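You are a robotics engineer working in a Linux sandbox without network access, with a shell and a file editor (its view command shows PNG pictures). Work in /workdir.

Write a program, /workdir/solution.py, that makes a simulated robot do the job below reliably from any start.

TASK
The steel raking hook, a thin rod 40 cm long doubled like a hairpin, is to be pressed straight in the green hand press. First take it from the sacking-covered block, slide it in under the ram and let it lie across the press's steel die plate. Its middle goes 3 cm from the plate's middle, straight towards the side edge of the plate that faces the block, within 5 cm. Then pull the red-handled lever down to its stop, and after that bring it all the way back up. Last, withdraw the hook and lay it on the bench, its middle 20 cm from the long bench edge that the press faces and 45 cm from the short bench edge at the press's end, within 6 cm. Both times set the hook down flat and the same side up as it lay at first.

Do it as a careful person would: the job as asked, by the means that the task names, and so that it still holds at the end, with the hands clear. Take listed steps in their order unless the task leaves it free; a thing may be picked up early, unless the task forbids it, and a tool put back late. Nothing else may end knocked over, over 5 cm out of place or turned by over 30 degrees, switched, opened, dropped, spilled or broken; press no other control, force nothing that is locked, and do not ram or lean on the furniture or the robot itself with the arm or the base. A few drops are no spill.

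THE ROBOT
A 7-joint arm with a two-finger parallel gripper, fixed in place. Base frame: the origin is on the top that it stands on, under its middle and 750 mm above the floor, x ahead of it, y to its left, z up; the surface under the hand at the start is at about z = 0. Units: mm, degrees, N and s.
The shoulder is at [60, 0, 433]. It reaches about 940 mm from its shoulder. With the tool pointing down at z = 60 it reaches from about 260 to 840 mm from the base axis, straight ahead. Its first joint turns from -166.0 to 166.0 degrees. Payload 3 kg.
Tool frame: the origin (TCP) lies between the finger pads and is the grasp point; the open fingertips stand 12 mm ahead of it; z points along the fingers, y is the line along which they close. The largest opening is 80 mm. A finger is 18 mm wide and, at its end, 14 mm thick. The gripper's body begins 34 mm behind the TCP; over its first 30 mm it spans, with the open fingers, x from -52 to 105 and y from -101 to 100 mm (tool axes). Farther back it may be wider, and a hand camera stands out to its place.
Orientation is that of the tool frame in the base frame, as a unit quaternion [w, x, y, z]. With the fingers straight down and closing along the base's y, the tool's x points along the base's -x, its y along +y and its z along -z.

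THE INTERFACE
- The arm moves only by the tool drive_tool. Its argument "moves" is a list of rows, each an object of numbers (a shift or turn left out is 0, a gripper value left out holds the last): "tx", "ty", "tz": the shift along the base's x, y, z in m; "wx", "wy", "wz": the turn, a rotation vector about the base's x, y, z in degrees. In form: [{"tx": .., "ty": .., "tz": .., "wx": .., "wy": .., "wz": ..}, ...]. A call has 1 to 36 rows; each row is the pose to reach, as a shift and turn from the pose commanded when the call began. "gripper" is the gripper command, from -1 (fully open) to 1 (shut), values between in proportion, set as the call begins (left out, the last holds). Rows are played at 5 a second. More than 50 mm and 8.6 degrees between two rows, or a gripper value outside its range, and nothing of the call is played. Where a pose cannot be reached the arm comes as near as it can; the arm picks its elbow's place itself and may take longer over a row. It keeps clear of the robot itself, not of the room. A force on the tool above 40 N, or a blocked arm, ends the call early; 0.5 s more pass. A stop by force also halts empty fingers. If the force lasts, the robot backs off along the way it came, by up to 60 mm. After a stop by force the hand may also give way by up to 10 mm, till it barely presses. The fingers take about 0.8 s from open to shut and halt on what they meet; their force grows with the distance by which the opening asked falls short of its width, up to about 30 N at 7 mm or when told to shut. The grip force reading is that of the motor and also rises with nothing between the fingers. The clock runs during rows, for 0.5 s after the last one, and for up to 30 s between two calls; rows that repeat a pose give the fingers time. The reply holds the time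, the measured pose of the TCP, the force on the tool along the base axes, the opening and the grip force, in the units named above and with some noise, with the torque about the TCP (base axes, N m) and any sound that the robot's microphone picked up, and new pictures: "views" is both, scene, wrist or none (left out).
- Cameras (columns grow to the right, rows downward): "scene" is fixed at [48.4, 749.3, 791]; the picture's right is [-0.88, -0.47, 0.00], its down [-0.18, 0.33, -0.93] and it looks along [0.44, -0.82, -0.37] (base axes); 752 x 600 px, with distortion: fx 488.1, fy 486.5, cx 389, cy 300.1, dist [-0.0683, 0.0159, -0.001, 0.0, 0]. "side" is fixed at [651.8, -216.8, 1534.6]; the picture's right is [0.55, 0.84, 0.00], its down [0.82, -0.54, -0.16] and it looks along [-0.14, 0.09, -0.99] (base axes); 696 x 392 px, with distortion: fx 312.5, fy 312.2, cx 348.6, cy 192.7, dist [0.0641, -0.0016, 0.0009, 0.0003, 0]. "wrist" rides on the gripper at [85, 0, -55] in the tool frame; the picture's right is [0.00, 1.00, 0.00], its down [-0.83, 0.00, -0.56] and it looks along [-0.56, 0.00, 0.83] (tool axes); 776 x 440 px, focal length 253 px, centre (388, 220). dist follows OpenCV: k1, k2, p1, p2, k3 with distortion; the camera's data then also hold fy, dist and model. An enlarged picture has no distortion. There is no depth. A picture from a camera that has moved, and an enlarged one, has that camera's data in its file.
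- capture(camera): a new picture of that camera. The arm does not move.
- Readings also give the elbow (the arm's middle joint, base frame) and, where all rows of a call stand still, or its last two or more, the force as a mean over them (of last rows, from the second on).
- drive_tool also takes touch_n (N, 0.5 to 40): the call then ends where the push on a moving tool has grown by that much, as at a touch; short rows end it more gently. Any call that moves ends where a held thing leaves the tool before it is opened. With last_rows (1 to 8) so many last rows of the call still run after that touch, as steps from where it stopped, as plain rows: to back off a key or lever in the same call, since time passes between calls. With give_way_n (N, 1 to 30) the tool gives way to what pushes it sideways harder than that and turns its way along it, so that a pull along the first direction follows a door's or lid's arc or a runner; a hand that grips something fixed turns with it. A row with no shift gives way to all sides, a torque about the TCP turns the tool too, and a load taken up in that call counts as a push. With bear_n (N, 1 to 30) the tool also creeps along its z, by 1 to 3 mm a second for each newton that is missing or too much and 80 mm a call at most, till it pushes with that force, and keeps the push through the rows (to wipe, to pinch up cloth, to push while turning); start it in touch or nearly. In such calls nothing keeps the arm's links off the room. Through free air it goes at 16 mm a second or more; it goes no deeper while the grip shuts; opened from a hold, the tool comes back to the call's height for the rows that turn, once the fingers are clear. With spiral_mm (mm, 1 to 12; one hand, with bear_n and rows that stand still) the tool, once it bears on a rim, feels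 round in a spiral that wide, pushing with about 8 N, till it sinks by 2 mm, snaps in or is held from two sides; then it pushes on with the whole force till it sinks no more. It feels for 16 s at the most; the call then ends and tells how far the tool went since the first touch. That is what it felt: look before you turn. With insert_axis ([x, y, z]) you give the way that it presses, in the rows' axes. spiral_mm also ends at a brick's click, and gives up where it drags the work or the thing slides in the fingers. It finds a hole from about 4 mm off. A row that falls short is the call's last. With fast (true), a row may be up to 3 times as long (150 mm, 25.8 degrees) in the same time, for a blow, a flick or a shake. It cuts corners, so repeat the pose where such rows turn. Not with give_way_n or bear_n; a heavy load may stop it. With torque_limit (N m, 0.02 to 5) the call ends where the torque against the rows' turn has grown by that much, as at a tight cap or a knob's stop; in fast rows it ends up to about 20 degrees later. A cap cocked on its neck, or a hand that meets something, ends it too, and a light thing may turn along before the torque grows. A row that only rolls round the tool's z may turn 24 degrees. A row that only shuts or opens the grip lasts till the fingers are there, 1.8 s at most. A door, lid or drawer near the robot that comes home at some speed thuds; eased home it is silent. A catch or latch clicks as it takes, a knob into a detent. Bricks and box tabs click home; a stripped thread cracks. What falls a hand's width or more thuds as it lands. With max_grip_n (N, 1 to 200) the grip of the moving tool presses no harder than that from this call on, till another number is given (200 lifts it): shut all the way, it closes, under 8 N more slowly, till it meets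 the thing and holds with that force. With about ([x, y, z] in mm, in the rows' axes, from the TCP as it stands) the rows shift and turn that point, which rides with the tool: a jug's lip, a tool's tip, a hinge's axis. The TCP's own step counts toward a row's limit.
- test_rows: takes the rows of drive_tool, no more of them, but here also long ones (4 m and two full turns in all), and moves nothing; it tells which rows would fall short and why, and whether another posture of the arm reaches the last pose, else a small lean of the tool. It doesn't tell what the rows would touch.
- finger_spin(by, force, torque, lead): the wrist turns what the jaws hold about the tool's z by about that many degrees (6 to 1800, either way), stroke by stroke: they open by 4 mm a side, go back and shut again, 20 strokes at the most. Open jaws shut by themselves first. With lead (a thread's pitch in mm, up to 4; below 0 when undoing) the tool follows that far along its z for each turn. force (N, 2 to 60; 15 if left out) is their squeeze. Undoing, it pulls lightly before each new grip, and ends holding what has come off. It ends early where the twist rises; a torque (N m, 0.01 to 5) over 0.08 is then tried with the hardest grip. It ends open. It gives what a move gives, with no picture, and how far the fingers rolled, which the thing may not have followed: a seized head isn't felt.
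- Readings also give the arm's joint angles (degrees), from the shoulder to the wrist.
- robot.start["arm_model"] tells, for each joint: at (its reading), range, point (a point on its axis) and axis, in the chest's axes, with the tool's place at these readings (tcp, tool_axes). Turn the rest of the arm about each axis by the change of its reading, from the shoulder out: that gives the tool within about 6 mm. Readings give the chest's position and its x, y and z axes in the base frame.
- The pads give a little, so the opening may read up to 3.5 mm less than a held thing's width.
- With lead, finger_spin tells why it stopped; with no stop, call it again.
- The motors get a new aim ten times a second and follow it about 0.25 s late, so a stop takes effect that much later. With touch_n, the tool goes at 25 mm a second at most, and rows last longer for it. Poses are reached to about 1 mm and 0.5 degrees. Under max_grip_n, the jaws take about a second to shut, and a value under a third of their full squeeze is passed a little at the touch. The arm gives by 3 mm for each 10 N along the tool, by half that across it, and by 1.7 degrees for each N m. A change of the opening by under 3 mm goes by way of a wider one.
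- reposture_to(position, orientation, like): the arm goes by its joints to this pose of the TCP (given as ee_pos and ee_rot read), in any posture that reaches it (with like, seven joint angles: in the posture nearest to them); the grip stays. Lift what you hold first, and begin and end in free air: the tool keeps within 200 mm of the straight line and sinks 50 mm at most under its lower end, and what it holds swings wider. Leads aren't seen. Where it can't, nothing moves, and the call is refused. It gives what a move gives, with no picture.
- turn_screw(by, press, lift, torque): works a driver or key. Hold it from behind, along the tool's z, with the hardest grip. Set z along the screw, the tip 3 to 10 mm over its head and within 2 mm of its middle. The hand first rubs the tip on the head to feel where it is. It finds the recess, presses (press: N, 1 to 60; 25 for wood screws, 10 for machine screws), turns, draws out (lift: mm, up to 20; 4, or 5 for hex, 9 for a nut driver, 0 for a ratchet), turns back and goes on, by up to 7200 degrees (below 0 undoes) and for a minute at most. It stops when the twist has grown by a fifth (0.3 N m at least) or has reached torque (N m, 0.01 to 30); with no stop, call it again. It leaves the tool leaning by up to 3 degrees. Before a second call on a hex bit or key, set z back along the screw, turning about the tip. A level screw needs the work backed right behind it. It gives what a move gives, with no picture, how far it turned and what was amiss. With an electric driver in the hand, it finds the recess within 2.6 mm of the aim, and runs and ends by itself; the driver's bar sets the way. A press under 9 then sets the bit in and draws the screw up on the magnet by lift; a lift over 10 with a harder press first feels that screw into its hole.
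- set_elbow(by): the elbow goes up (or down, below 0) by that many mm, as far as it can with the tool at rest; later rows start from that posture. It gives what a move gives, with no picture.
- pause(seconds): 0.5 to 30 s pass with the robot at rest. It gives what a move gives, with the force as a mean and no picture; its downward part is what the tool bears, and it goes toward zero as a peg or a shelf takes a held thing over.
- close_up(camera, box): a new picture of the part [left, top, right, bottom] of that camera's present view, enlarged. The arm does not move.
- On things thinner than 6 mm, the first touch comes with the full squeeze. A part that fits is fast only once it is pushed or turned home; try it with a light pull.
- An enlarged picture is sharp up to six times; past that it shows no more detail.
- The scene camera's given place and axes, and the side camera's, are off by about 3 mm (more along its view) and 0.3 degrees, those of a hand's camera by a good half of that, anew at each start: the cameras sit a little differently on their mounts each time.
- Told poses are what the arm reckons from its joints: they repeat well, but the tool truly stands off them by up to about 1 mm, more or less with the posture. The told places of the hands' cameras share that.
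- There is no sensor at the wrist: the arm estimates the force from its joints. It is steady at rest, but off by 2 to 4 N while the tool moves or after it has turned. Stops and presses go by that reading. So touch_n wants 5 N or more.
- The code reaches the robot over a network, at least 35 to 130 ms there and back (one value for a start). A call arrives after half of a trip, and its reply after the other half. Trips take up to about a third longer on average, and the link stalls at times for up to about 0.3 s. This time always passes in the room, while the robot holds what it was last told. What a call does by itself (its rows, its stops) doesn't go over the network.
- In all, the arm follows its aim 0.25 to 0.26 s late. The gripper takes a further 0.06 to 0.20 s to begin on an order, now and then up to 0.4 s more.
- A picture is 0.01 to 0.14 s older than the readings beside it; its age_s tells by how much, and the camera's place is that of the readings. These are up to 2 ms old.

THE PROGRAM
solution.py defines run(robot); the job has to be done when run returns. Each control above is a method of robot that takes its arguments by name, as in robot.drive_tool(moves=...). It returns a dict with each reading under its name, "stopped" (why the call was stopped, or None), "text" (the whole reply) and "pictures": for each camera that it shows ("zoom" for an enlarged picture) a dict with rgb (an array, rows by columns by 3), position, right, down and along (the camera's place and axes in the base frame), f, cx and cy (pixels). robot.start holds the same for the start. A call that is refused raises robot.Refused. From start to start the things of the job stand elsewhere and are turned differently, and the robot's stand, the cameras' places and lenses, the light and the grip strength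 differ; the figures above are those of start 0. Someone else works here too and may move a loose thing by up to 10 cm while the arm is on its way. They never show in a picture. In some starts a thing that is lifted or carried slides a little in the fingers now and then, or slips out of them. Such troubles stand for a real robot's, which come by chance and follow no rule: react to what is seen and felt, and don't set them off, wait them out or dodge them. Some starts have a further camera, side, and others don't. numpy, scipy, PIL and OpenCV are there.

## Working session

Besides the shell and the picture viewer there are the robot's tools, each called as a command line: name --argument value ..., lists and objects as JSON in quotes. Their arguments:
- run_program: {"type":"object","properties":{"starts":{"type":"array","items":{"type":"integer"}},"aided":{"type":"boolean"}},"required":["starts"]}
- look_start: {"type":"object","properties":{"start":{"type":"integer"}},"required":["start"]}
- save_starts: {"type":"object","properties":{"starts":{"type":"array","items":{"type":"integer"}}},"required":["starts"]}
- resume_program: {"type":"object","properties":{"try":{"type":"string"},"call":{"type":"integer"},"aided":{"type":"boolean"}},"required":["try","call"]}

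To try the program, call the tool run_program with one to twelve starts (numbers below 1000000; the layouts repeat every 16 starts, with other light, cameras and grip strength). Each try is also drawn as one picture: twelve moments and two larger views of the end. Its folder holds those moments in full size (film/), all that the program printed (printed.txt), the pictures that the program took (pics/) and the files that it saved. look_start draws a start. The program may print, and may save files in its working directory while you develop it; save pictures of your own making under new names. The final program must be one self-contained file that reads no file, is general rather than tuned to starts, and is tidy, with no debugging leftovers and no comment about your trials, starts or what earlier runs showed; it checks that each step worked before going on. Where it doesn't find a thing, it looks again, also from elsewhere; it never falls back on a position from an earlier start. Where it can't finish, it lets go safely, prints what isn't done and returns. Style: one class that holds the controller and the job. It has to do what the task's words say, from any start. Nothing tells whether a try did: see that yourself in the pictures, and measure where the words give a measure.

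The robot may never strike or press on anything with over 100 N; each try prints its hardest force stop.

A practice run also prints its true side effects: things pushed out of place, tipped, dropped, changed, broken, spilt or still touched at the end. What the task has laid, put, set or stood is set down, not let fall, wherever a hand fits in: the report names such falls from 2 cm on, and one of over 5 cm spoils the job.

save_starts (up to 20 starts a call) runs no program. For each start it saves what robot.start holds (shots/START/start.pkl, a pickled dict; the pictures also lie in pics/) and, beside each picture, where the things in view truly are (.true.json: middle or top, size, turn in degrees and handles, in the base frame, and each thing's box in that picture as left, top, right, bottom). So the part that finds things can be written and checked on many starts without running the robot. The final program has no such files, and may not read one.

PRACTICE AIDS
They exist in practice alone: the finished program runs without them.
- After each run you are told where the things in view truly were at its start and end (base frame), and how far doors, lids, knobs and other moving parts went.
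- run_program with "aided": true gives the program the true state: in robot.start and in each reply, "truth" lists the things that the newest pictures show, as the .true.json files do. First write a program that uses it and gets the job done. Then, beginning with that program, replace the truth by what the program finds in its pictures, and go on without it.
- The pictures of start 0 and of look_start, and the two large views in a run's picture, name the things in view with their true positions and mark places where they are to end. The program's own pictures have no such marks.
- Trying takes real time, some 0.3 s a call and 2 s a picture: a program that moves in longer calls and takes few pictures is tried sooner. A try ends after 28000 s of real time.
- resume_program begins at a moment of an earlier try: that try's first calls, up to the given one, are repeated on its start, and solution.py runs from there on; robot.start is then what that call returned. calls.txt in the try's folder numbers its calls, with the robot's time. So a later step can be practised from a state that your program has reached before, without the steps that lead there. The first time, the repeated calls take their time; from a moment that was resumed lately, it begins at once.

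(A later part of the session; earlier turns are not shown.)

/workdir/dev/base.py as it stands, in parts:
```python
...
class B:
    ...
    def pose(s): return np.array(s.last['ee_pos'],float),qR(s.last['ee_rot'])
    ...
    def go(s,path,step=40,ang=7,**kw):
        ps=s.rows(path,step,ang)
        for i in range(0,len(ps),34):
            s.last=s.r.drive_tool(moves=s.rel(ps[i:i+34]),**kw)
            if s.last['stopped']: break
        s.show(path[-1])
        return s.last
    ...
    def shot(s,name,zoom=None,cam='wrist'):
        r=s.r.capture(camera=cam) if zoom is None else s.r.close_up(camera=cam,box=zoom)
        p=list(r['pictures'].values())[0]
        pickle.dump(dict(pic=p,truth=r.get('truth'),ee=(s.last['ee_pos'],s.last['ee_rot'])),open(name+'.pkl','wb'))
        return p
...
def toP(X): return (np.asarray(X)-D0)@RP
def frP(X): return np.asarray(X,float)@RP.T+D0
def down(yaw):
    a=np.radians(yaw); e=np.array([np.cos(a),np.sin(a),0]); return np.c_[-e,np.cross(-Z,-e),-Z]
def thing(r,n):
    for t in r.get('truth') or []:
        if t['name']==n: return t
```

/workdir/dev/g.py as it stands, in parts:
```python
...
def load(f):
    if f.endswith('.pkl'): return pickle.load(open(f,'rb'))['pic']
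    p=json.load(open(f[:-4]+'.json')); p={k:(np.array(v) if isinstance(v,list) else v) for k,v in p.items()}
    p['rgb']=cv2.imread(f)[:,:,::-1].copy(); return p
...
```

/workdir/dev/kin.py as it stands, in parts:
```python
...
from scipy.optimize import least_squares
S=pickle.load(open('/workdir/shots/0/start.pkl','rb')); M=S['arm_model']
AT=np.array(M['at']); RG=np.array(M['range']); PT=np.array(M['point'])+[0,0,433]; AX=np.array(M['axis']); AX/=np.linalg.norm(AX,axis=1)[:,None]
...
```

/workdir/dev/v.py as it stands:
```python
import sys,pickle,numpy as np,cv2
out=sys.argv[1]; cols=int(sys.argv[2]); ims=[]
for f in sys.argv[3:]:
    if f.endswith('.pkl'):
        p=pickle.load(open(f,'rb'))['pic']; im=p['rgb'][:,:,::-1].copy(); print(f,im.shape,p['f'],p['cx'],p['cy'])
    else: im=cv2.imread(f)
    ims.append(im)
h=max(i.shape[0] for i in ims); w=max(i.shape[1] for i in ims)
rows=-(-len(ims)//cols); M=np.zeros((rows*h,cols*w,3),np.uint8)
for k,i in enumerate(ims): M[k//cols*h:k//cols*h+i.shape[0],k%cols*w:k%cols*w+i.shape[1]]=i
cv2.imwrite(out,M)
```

View /tmp/a.png

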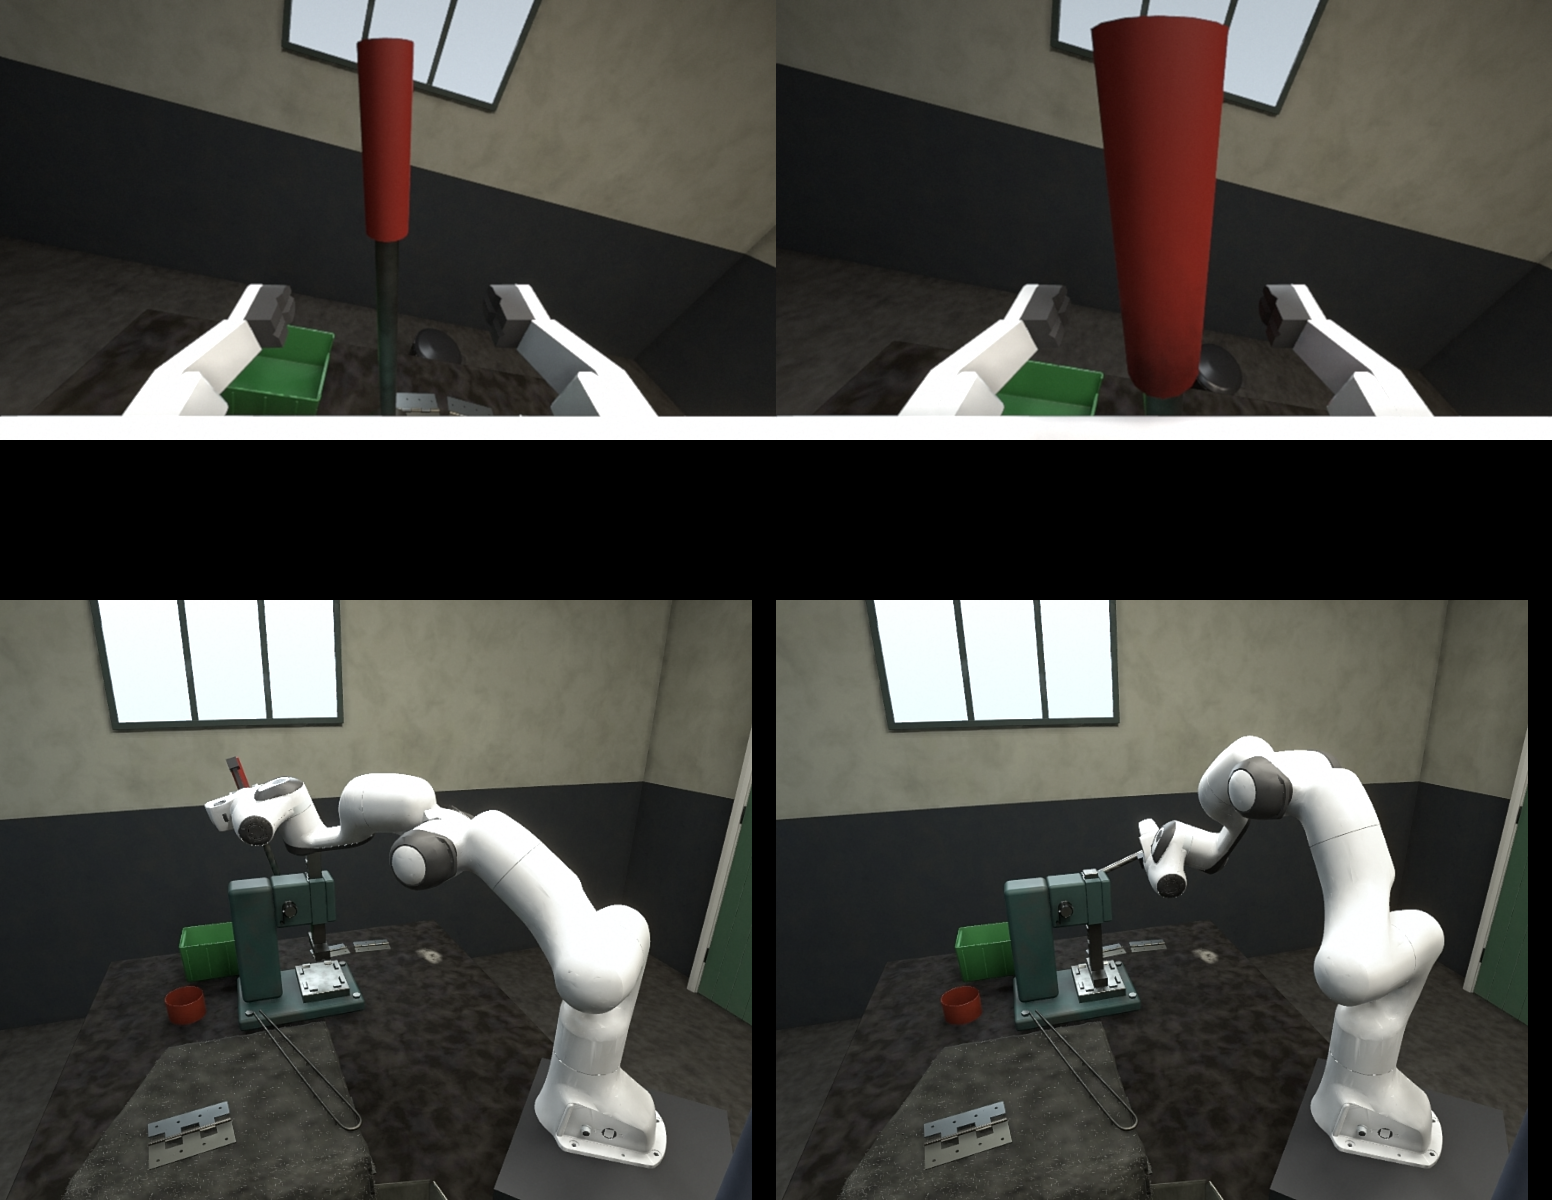

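```bash
cd /workdir; cat > dev/e3.py <<'EOF'
def run(robot):
    b=B(robot); b.show=lambda *a:None
    def hk():
        r=robot.capture(camera='wrist'); return thing(r,'raking hook')
    h=thing(robot.start,'raking hook')
    first=True
    for s,mode,tilt in ((-80,1,0),(-90,1,0),(-60,1,6),(-75,1,6),(-60,1,12),(-75,1,12),(-35,0,12),(-45,0,12),(-35,0,18),(-45,0,18)):
        a=np.radians(h['yaw']); ex=np.array([np.cos(a),np.sin(a),0]); ey=np.array([np.sin(a),-np.cos(a),0])
        if mode==0: g=np.array(h['centre'])+s*ex+(4+s*0.022)*ey; R=down(h['yaw']-1.3); op=-0.4
        else: g=np.array(h['centre'])+s*ex+18.5*ey; R=down(h['yaw']); op=0.65
        R=Rot.from_rotvec(ey*np.radians(tilt)).as_matrix()@R
        g[2]=188
        if first: b.go([(g+[0,0,80],R)],gripper=op); first=False
        b.go([(g+[0,0,35],R)],gripper=op)
        b.go([(g+[0,0,20],R)])
        b.go([(g+[0,0,2],R)],step=3,touch_n=6); 
        p,_=b.pose()
        b.go([(p,R)]*6,gripper=1)
        print('s',s,mode,tilt,p[2],b.last['finger_gap'],b.last['grip_force'],end=' ')
        b.go([(p+[0,0,40],R)],step=10); print(hk()['foot_top_z'],end=' ')
        b.go([(p+[0,0,80],R),(p+[0,0,40],R),(p+[0,-60,80],R),(p+[0,0,40],R)],step=20);
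        b.last=robot.pause(seconds=8); t=hk(); print(t['foot_top_z'],t['tilt'],b.last['finger_gap'])
        b.shot('s%d_%d_%d'%(-s,mode,tilt))
        b.go([(p+[0,0,0.5],R)],step=5)
        b.go([(p+[0,0,0.5],R)]*3,gripper=op)
        b.go([(p+[0,0,30],R)])
        h=hk()
EOF
cat dev/base.py dev/e3.py > solution.py
```

```text
(no output)
```

run_program --starts '[0]' --aided true

```text
start 0: the program ran to its end; ended at 230 s after 141 calls; force stops 0; side effects: none; picture: runs/006_start0/film.png
truly, at the start (base frame, mm): raking hook middle [532.0, 199.0, 188.0], turned -24.0 degrees; press die top [799.0, -247.0, 62.0], turned -45.0 degrees; press lever middle [929.0, -211.0, 456.0], turned to -0.0 degrees (shut 0.0, open 85.0); bench's press end top [516.0, -474.0, 0.0], turned -45.0 degrees
truly, at the end (base frame, mm): raking hook middle [535.0, 203.0, 188.0], turned -24.0 degrees; press die top [799.0, -247.0, 62.0], turned -45.0 degrees; press lever middle [929.0, -211.0, 456.0], turned to -0.0 degrees (shut 0.0, open 85.0); bench's press end top [516.0, -474.0, 0.0], turned -45.0 degrees; laid set's two-tab leaf middle [591.0, 396.0, 188.0], turned 53.0 degrees; laid set's pin middle [575.0, 408.0, 189.0], turned 53.0 degrees; laid set's three-tab leaf middle [560.0, 420.0, 188.0], turned -127.0 degrees; hinge pin middle [175.0, 366.0, 48.0], turned -23.0 degrees; two-tab hinge leaf middle [336.0, 520.0, 38.0], turned -122.0 degrees; hinge pin middle [188.0, 403.0, 42.0], turned 7.0 degrees; hinge pin middle [290.0, 517.0, 45.0], turned 20.0 degrees; hinge pin middle [263.0, 502.0, 50.0], turned 8.0 degrees; hinge pin middle [163.0, 383.0, 53.0], turned -20.0 degrees; hinge pin middle [149.0, 370.0, 52.0], turned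 -13.0 degrees; hinge pin middle [229.0, 482.0, 45.0], turned 18.0 degrees; hinge pin middle [140.0, 343.0, 42.0], turned -16.0 degrees
truly, parts that move: press lever turns from 0 (shut) to 85 (open) degrees: -0 at the start, -0 to -0 on the way, -0 at the end
s -80 1 0 197.3 4.0 29.9 [221.0, 233.0] [202.0, 237.0] 11 4.0
s -90 1 0 197.1 4.0 30.5 [204.0, 237.0] [169.0, 246.0] 29 4.0
s -60 1 6 198.0 4.0 29.8 [223.0, 231.0] [223.0, 231.0] 1 4.0
s -75 1 6 197.9 4.0 30.0 [223.0, 231.0] [218.0, 233.0] 2 4.0
s -60 1 12 198.5 4.0 29.8 [166.0, 254.0] [161.0, 251.0] 44 4.0
s -75 1 12 198.6 4.0 29.7 [166.0, 251.0] [162.0, 248.0] 42 4.0
s -35 0 12 198.6 33.2 29.5 [223.0, 231.0] [222.0, 232.0] 1 33.2
s -45 0 12 198.9 33.6 30.2 [223.0, 232.0] [217.0, 236.0] 2 33.8
s -35 0 18 199.4 33.2 30.1 [222.0, 231.0] [221.0, 233.0] 1 33.2
s -45 0 18 199.5 33.6 30.5 [224.0, 231.0] [216.0, 237.0] 2 33.6
```

```bash
cd /workdir; cat > dev/e5.py <<'EOF'
def lean(yaw,t):
    R=down(yaw); return R@Rot.from_euler('y',-t,degrees=True).as_matrix()
def run(robot):
    b=B(robot); b.show=lambda *a:None
    rng=np.random.default_rng(int(robot.start['ee_pos'][0]*10)); j=lambda:rng.uniform(-12,12,3)
    def hk(n):
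        b.shot(n); t=thing(pickle.load(open(n+'.pkl','rb')),'raking hook')
        if t is None: t=thing(robot.capture(camera='scene'),'raking hook')
        return t
    pickle.dump(robot.start,open('start.pkl','wb'))
    h0=thing(robot.start,'raking hook')
    b.go([(frP([-120,-300,450])+j(),down(-60))]); b.shot('B1')
    b.go([(frP([-200,-160,290])+j(),down(-8))]); b.shot('P1'); b.shot('P1z',[233,110,543,286])
    b.go([(frP([-250,-20,290])+j(),down(-45))]); b.shot('P2'); b.shot('P2z',[233,130,543,306])
    b.go([(np.array([400,170,560.]),down(23))]); h=hk('H1')
    def axes(h):
        a=np.radians(h['yaw']); return np.array([np.cos(a),np.sin(a),0]),np.array([np.sin(a),-np.cos(a),0])
    ex,ey=axes(h); c=np.array(h['centre'])
    b.go([(c-70*ex+70*ey+[0,0,210],down(h['yaw']+15))]); h=hk('H2')
    for k in range(3):
        ex,ey=axes(h); c=np.array(h['centre']); R=lean(h['yaw']-1.3,15); g=c-35*ex+3*ey
        b.go([(g+[0,0,90],R)],gripper=-0.5); h2=hk('H3')
        if np.linalg.norm(np.array(h2['centre'])-c)<3: break
        h=h2
    print('start',h0['centre'],h0['yaw'],'now',h2['centre'],h2['yaw'],k,'t',b.last['t'],R[:,2].round(2))
    b.go([(g+[0,0,25],R)])
    b.go([(g+[0,0,4],R)],step=3,touch_n=6); p,_=b.pose()
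    b.go([(p,R)]*6,gripper=1); print('z',p[2],'gap',b.last['finger_gap'],b.last['grip_force'])
    def rep(n):
        t=hk(n); p,R=b.pose(); yaw=np.degrees(np.arctan2(R[1,1],R[0,1]))-90
        if t is None: print(n,None); return
        print(n,b.last['t'],((np.array(t['centre'])-p)@down(yaw)).round().tolist(),round(t['yaw']-yaw),t['tilt'],b.last['finger_gap'],(b.last['stopped'] or '')[:90],end=' | ')
    rep('G0')
    b.go([(p+[0,0,40],R)],step=15); rep('G1'); R=lean(-45,15)
    b.go([(frP([-380,-150,240]),R)],step=25); rep('G2')
    b.go([(frP([-112,-150,105]),R)],step=25); rep('G3')
    b.go([(frP([-112,0,105]),R)],step=20); rep('G4')
    b.go([(frP([-107,0,80]),R)],step=10)
    b.go([(frP([-107,0,68]),R)],step=2,touch_n=6); rep('G5'); print(toP(b.last['ee_pos']).round(1))
    p,_=b.pose(); b.go([(p,R)]*4,gripper=-0.2); rep('G6')
    b.go([(p+[0,0,20],R),(frP([-200,-10,150]),R),(frP([-250,-20,290]),down(-45))]); t=hk('D2'); print(toP(t['centre']).round(),t['yaw'],t['tilt'])
    b.go([(frP([-200,-160,290]),down(-8))]); b.shot('D1')
EOF
cat dev/base.py dev/e5.py > solution.py
```

```text
(no output)
```

run_program --starts '[1,2,3,4,5,6,7,8]' --aided true

```text
start 1: the program ran to its end; ended at 37 s after 35 calls; force stops 0; side effects: none; picture: runs/007_start1/film.png
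truly, at the start (base frame, mm): raking hook middle [585.0, 250.0, 188.0], turned -43.0 degrees; press die top [799.0, -247.0, 62.0], turned -45.0 degrees; press lever middle [929.0, -211.0, 456.0], turned to -0.0 degrees (shut 0.0, open 85.0); bench's press end top [516.0, -474.0, 0.0], turned -45.0 degrees
truly, at the end (base frame, mm): raking hook middle [751.0, -192.0, 65.0], turned -44.0 degrees; press die top [799.0, -247.0, 62.0], turned -45.0 degrees; press lever middle [929.0, -211.0, 456.0], turned to -0.0 degrees (shut 0.0, open 85.0); bench's press end top [516.0, -474.0, 0.0], turned -45.0 degrees; press ram middle [799.0, -247.0, 281.0], slid to -0.0 (shut 0.0, open 86.0)
truly, parts that move: press lever turns from 0 (shut) to 85 (open) degrees: -0 at the start, -0 to -0 on the way, -0 at the end; press ram slides from 0 (shut) to 86 (open) mm: -0 at the start, -0 to -0 on the way, -0 at the end; hinge's free leaf turns from 178 (shut) to 0 (open) degrees: -0 at the start, -0 to -0 on the way, -0 at the end; hinge's free leaf turns from 178 (shut) to 0 (open) degrees: -0 at the start, -0 to -0 on the way, -0 at the end
start [585.0, 250.0, 188.0] -43.0 now [585.0, 250.0, 188.0] -43.0 0 t 14.0 [ 0.19 -0.18 -0.97]
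z 199.1 gap 33.0 39.1
G0 18.7 [-36.0, 4.0, 11.0] 1 0 33.0  | G1 19.9 [-35.0, 4.0, 12.0] 1 0 33.0  | G2 23.7 [-35.0, 4.0, 12.0] 1 0 33.0  | G3 26.7 [-34.0, 4.0, 14.0] 1 3 33.0  | G4 28.9 [-34.0, 4.0, 15.0] 1 3 33.0  | G5 31.6 [-34.0, 4.0, 10.0] 1 3 33.0 stopped in row 5: the force on the tool changed by as much as was asked; the commanded pos | [-107.2    0.6   76.4]
G6 33.0 [-35.0, 4.0, 12.0] 1 0 48.2  | [-73.   5.  65.] -44.0 0

start 2: the program ran to its end; ended at 41 s after 35 calls; force stops 0; side effects: none; picture: runs/007_start2/film.png
truly, at the start (base frame, mm): raking hook middle [498.0, 234.0, 188.0], turned -57.0 degrees; press die top [799.0, -247.0, 62.0], turned -45.0 degrees; press lever middle [929.0, -211.0, 456.0], turned to -0.0 degrees (shut 0.0, open 85.0); bench's press end top [516.0, -474.0, 0.0], turned -45.0 degrees
truly, at the end (base frame, mm): raking hook middle [751.0, -193.0, 65.0], turned -44.0 degrees; press die top [799.0, -247.0, 62.0], turned -45.0 degrees; press lever middle [929.0, -211.0, 456.0], turned to -0.0 degrees (shut 0.0, open 85.0); bench's press end top [516.0, -474.0, 0.0], turned -45.0 degrees; press ram middle [799.0, -247.0, 281.0], slid to -0.0 (shut 0.0, open 86.0)
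truly, parts that move: press lever turns from 0 (shut) to 85 (open) degrees: -0 at the start, -0 to -0 on the way, -0 at the end; press ram slides from 0 (shut) to 86 (open) mm: -0 at the start, -0 to -0 on the way, -0 at the end; hinge's free leaf turns from 178 (shut) to 0 (open) degrees: -0 at the start, -0 to -0 on the way, -0 at the end; hinge's free leaf turns from 178 (shut) to 0 (open) degrees: -0 at the start, -0 to -0 on the way, -0 at the end; hinge's free leaf turns from 178 (shut) to 0 (open) degrees: -0 at the start, -0 to -0 on the way, -0 at the end
start [498.0, 234.0, 188.0] -57.0 now [498.0, 234.0, 188.0] -57.0 0 t 15.7 [ 0.14 -0.22 -0.97]
z 198.9 gap 33.2 22.2
G0 20.8 [-35.0, 5.0, 11.0] 2 0 33.2  | G1 22.2 [-35.0, 5.0, 12.0] 1 0 33.2  | G2 26.0 [-35.0, 5.0, 12.0] 2 0 33.2  | G3 29.3 [-35.0, 4.0, 11.0] 2 0 33.2  | G4 31.6 [-35.0, 6.0, 11.0] 2 0 33.2  | G5 35.0 [-34.0, 5.0, 3.0] 1 13 33.2  | [-106.8    0.4   70.1]
G6 36.6 [-35.0, 4.0, 3.0] 1 0 48.4  | [-72.   4.  65.] -44.0 0

start 3: the program ran to its end; ended at 40 s after 35 calls; force stops 0; side effects: none; picture: runs/007_start3/film.png
truly, at the start (base frame, mm): raking hook middle [523.0, 198.0, 188.0], turned -40.0 degrees; press die top [799.0, -247.0, 62.0], turned -45.0 degrees; press lever middle [929.0, -211.0, 456.0], turned to -0.0 degrees (shut 0.0, open 85.0); bench's press end top [516.0, -474.0, 0.0], turned -45.0 degrees
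truly, at the end (base frame, mm): raking hook middle [750.0, -192.0, 65.0], turned -44.0 degrees; press die top [799.0, -247.0, 62.0], turned -45.0 degrees; press lever middle [929.0, -211.0, 456.0], turned to -0.0 degrees (shut 0.0, open 85.0); bench's press end top [516.0, -474.0, 0.0], turned -45.0 degrees; press ram middle [799.0, -247.0, 281.0], slid to -0.0 (shut 0.0, open 86.0)
truly, parts that move: press lever turns from 0 (shut) to 85 (open) degrees: -0 at the start, -0 to -0 on the way, -0 at the end; press ram slides from 0 (shut) to 86 (open) mm: -0 at the start, -0 to -0 on the way, -0 at the end; hinge's free leaf turns from 178 (shut) to 0 (open) degrees: -0 at the start, -0 to -0 on the way, -0 at the end; hinge's free leaf turns from 178 (shut) to 0 (open) degrees: -0 at the start, -0 to -0 on the way, -0 at the end; hinge's free leaf turns from 178 (shut) to 0 (open) degrees: -0 at the start, -0 to -0 on the way, -0 at the end
start [523.0, 198.0, 188.0] -40.0 now [523.0, 198.0, 188.0] -40.0 0 t 15.2 [ 0.19 -0.17 -0.97]
z 199.7 gap 33.1 38.3
G0 20.1 [-35.0, 3.0, 12.0] 1 0 33.1  | G1 21.4 [-35.0, 4.0, 12.0] 1 0 33.1  | G2 24.7 [-35.0, 4.0, 12.0] 1 0 33.1  | G3 28.1 [-34.0, 4.0, 13.0] 1 0 33.1  | G4 30.4 [-34.0, 4.0, 13.0] 2 0 33.1  | G5 33.5 [-33.0, 4.0, 3.0] 1 14 33.1  | [-106.8    0.8   70. ]
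G6 35.0 [-33.0, 4.0, 3.0] 1 0 48.1  | [-74.   4.  65.] -44.0 0

start 4: the program ran to its end; ended at 37 s after 35 calls; force stops 0; side effects: none; picture: runs/007_start4/film.png
truly, at the start (base frame, mm): raking hook middle [457.0, 208.0, 188.0], turned -51.0 degrees; press die top [799.0, -247.0, 62.0], turned -45.0 degrees; press lever middle [929.0, -211.0, 456.0], turned to -0.0 degrees (shut 0.0, open 85.0); bench's press end top [516.0, -474.0, 0.0], turned -45.0 degrees
truly, at the end (base frame, mm): raking hook middle [751.0, -193.0, 65.0], turned -44.0 degrees; press die top [799.0, -247.0, 62.0], turned -45.0 degrees; press lever middle [929.0, -211.0, 456.0], turned to -0.0 degrees (shut 0.0, open 85.0); bench's press end top [516.0, -474.0, 0.0], turned -45.0 degrees; press ram middle [799.0, -247.0, 281.0], slid to -0.0 (shut 0.0, open 86.0)
truly, parts that move: press lever turns from 0 (shut) to 85 (open) degrees: -0 at the start, -0 to -0 on the way, -0 at the end; press ram slides from 0 (shut) to 86 (open) mm: -0 at the start, -0 to -0 on the way, -0 at the end; hinge's free leaf turns from 178 (shut) to 0 (open) degrees: -0 at the start, -0 to -0 on the way, -0 at the end; hinge's free leaf turns from 178 (shut) to 0 (open) degrees: -0 at the start, -0 to -0 on the way, -0 at the end; hinge's free leaf turns from 178 (shut) to 0 (open) degrees: -0 at the start, -0 to -0 on the way, -0 at the end
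start [457.0, 208.0, 188.0] -51.0 now [457.0, 208.0, 188.0] -51.0 0 t 13.4 [ 0.16 -0.2  -0.97]
z 199.5 gap 32.9 44.7
G0 18.2 [-35.0, 4.0, 12.0] 1 0 32.9  | G1 19.4 [-34.0, 4.0, 12.0] 2 0 32.9  | G2 22.6 [-34.0, 4.0, 11.0] 1 0 32.9  | G3 26.2 [-34.0, 4.0, 12.0] 1 0 32.9  | G4 28.4 [-34.0, 4.0, 12.0] 2 0 32.9  | G5 31.2 [-35.0, 4.0, 9.0] 1 3 32.9 stopped in row 5: the force on the tool changed by as much as was asked; the commanded pos | [-107.     0.2   75.4]
G6 32.6 [-35.0, 4.0, 10.0] 1 0 47.9  | [-72.   4.  65.] -44.0 0

start 5: the program ran to its end; ended at 39 s after 35 calls; force stops 0; side effects: none; picture: runs/007_start5/film.png
truly, at the start (base frame, mm): raking hook middle [440.0, 235.0, 188.0], turned -49.0 degrees; press die top [799.0, -247.0, 62.0], turned -45.0 degrees; press lever middle [929.0, -211.0, 456.0], turned to -0.0 degrees (shut 0.0, open 85.0); bench's press end top [516.0, -474.0, 0.0], turned -45.0 degrees
truly, at the end (base frame, mm): raking hook middle [752.0, -193.0, 65.0], turned -43.0 degrees; press die top [799.0, -247.0, 62.0], turned -45.0 degrees; press lever middle [929.0, -211.0, 456.0], turned to -0.0 degrees (shut 0.0, open 85.0); bench's press end top [516.0, -474.0, 0.0], turned -45.0 degrees; press ram middle [799.0, -247.0, 281.0], slid to -0.0 (shut 0.0, open 86.0)
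truly, parts that move: press lever turns from 0 (shut) to 85 (open) degrees: -0 at the start, -0 to -0 on the way, -0 at the end; press ram slides from 0 (shut) to 86 (open) mm: -0 at the start, -0 to -0 on the way, -0 at the end; hinge's free leaf turns from 178 (shut) to 0 (open) degrees: -0 at the start, -0 to -0 on the way, -0 at the end; hinge's free leaf turns from 178 (shut) to 0 (open) degrees: -0 at the start, -0 to -0 on the way, -0 at the end
start [440.0, 235.0, 188.0] -49.0 now [440.0, 235.0, 188.0] -49.0 0 t 14.4 [ 0.17 -0.2  -0.97]
z 199.0 gap 33.2 39.8
G0 19.5 [-36.0, 3.0, 11.0] 1 0 33.2  | G1 20.8 [-35.0, 3.0, 11.0] 1 0 33.2  | G2 24.2 [-35.0, 4.0, 12.0] 1 0 33.2  | G3 27.3 [-35.0, 5.0, 12.0] 1 0 33.2  | G4 29.5 [-36.0, 5.0, 11.0] 1 0 33.2  | G5 32.8 [-35.0, 5.0, 3.0] 2 11 33.2  | [-106.8    0.4   70. ]
G6 34.2 [-36.0, 6.0, 3.0] 2 0 48.1  | [-71.   5.  65.] -43.0 0

start 6: the program ran to its end; ended at 40 s after 35 calls; force stops 0; side effects: none; picture: runs/007_start6/film.png
truly, at the start (base frame, mm): raking hook middle [503.0, 190.0, 188.0], turned -42.0 degrees; press die top [799.0, -247.0, 62.0], turned -45.0 degrees; press lever middle [929.0, -211.0, 456.0], turned to -0.0 degrees (shut 0.0, open 85.0); bench's press end top [516.0, -474.0, 0.0], turned -45.0 degrees
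truly, at the end (base frame, mm): raking hook middle [749.0, -191.0, 65.0], turned -43.0 degrees; press die top [799.0, -247.0, 62.0], turned -45.0 degrees; press lever middle [929.0, -211.0, 456.0], turned to -0.0 degrees (shut 0.0, open 85.0); bench's press end top [516.0, -474.0, 0.0], turned -45.0 degrees; press ram middle [799.0, -247.0, 281.0], slid to -0.0 (shut 0.0, open 86.0)
truly, parts that move: press lever turns from 0 (shut) to 85 (open) degrees: -0 at the start, -0 to -0 on the way, -0 at the end; press ram slides from 0 (shut) to 86 (open) mm: -0 at the start, -0 to -0 on the way, -0 at the end; hinge's free leaf turns from 178 (shut) to 0 (open) degrees: -0 at the start, -0 to -0 on the way, -0 at the end; hinge's free leaf turns from 178 (shut) to 0 (open) degrees: -0 at the start, -0 to -0 on the way, -0 at the end; hinge's free leaf turns from 178 (shut) to 0 (open) degrees: -0 at the start, -0 to -0 on the way, -0 at the end
start [503.0, 190.0, 188.0] -42.0 now [503.0, 190.0, 188.0] -42.0 0 t 15.2 [ 0.19 -0.18 -0.97]
z 199.6 gap 33.0 37.3
G0 20.3 [-33.0, 4.0, 12.0] 2 0 33.0  | G1 21.7 [-33.0, 5.0, 12.0] 2 0 33.0  | G2 24.9 [-34.0, 4.0, 13.0] 1 0 33.0  | G3 28.3 [-33.0, 4.0, 13.0] 2 0 33.0  | G4 30.7 [-34.0, 5.0, 12.0] 2 0 33.0  | G5 34.2 [-33.0, 4.0, 3.0] 2 13 33.0 stopped in row 7: the force on the tool changed by as much as was asked; the commanded pos | [-1.066e+02 -1.000e-01  7.220e+01]
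G6 35.8 [-32.0, 5.0, 8.0] 2 0 48.0  | [-75.   4.  65.] -43.0 0

start 7: the program ran to its end; ended at 42 s after 35 calls; force stops 0; side effects: none; picture: runs/007_start7/film.png
truly, at the start (base frame, mm): raking hook middle [503.0, 190.0, 188.0], turned -42.0 degrees; press die top [799.0, -247.0, 62.0], turned -45.0 degrees; press lever middle [929.0, -211.0, 456.0], turned to -0.0 degrees (shut 0.0, open 85.0); bench's press end top [516.0, -474.0, 0.0], turned -45.0 degrees
truly, at the end (base frame, mm): raking hook middle [749.0, -191.0, 65.0], turned -44.0 degrees; press die top [799.0, -247.0, 62.0], turned -45.0 degrees; press lever middle [929.0, -211.0, 456.0], turned to -0.0 degrees (shut 0.0, open 85.0); bench's press end top [516.0, -474.0, 0.0], turned -45.0 degrees; press ram middle [799.0, -247.0, 281.0], slid to -0.0 (shut 0.0, open 86.0)
truly, parts that move: press lever turns from 0 (shut) to 85 (open) degrees: -0 at the start, -0 to -0 on the way, -0 at the end; press ram slides from 0 (shut) to 86 (open) mm: -0 at the start, -0 to -0 on the way, -0 at the end; hinge's free leaf turns from 178 (shut) to 0 (open) degrees: -0 at the start, -0 to -0 on the way, -0 at the end; hinge's free leaf turns from 178 (shut) to 0 (open) degrees: -0 at the start, -0 to -0 on the way, -0 at the end
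start [503.0, 190.0, 188.0] -42.0 now [503.0, 190.0, 188.0] -42.0 0 t 16.5 [ 0.19 -0.18 -0.97]
z 199.4 gap 33.1 38.9
G0 21.6 [-34.0, 3.0, 11.0] 1 0 33.1  | G1 22.9 [-34.0, 4.0, 12.0] 1 1 33.1  | G2 26.8 [-33.0, 4.0, 12.0] 1 0 33.1  | G3 30.1 [-33.0, 5.0, 11.0] 1 1 33.1  | G4 32.6 [-33.0, 4.0, 12.0] 2 1 33.1  | G5 35.9 [-32.0, 4.0, 2.0] 1 14 33.1  | [-107.4    1.1   69.5]
G6 37.5 [-32.0, 4.0, 2.0] 1 0 48.1  | [-75.   4.  65.] -44.0 0

start 8: the program ran to its end; ended at 38 s after 35 calls; force stops 0; side effects: rake doesn't lie flat; picture: runs/007_start8/film.png
truly, at the start (base frame, mm): raking hook middle [479.0, 167.0, 188.0], turned -44.0 degrees; press die top [799.0, -247.0, 62.0], turned -45.0 degrees; press lever middle [929.0, -211.0, 456.0], turned to -0.0 degrees (shut 0.0, open 85.0); bench's press end top [516.0, -474.0, 0.0], turned -45.0 degrees
truly, at the end (base frame, mm): raking hook middle [701.0, -178.0, 56.0], turned -33.0 degrees; press die top [799.0, -247.0, 62.0], turned -45.0 degrees; press lever middle [929.0, -211.0, 456.0], turned to -0.0 degrees (shut 0.0, open 85.0); bench's press end top [516.0, -474.0, 0.0], turned -45.0 degrees; press ram middle [799.0, -247.0, 281.0], slid to -0.0 (shut 0.0, open 86.0)
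truly, parts that move: press lever turns from 0 (shut) to 85 (open) degrees: -0 at the start, -0 to -0 on the way, -0 at the end; press ram slides from 0 (shut) to 86 (open) mm: -0 at the start, -0 to -0 on the way, -0 at the end; hinge's free leaf turns from 178 (shut) to 0 (open) degrees: -0 at the start, -0 to -0 on the way, -0 at the end; hinge's free leaf turns from 178 (shut) to 0 (open) degrees: -0 at the start, -0 to -0 on the way, -0 at the end; hinge's free leaf turns from 178 (shut) to 0 (open) degrees: -0 at the start, -0 to -0 on the way, -0 at the end
start [479.0, 167.0, 188.0] -44.0 now [479.0, 167.0, 188.0] -44.0 0 t 13.9 [ 0.18 -0.18 -0.97]
z 199.0 gap 4.1 38.1
G0 18.9 [-35.0, -7.0, 15.0] 3 31 4.1  | G1 20.1 [-35.0, -8.0, 15.0] 3 31 4.1  | G2 23.1 [-35.0, -8.0, 15.0] 2 31 4.1  | G3 26.7 [-36.0, -8.0, 15.0] 3 31 4.1  | G4 28.9 [-36.0, -8.0, 14.0] 3 31 4.1  | G5 32.2 [-35.0, -9.0, 3.0] 3 14 4.1 stopped in row 7: the force on the tool changed by as much as was asked; the commanded pos | [-1.078e+02 -1.000e-01  7.130e+01]
G6 33.9 [-33.0, -20.0, 2.0] 11 17 48.1  | [-118.  -21.   56.] -33.0 20
```

```bash
cd /workdir/runs; python3 ../dev/v.py /tmp/a.png 2 007_start8/H2.pkl 007_start8/H3.pkl 007_start4/H1.pkl 007_start4/B1.pkl 007_start2/G4.pkl 007_start2/D2.pkl >/dev/null
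```

```text
(no output)
```

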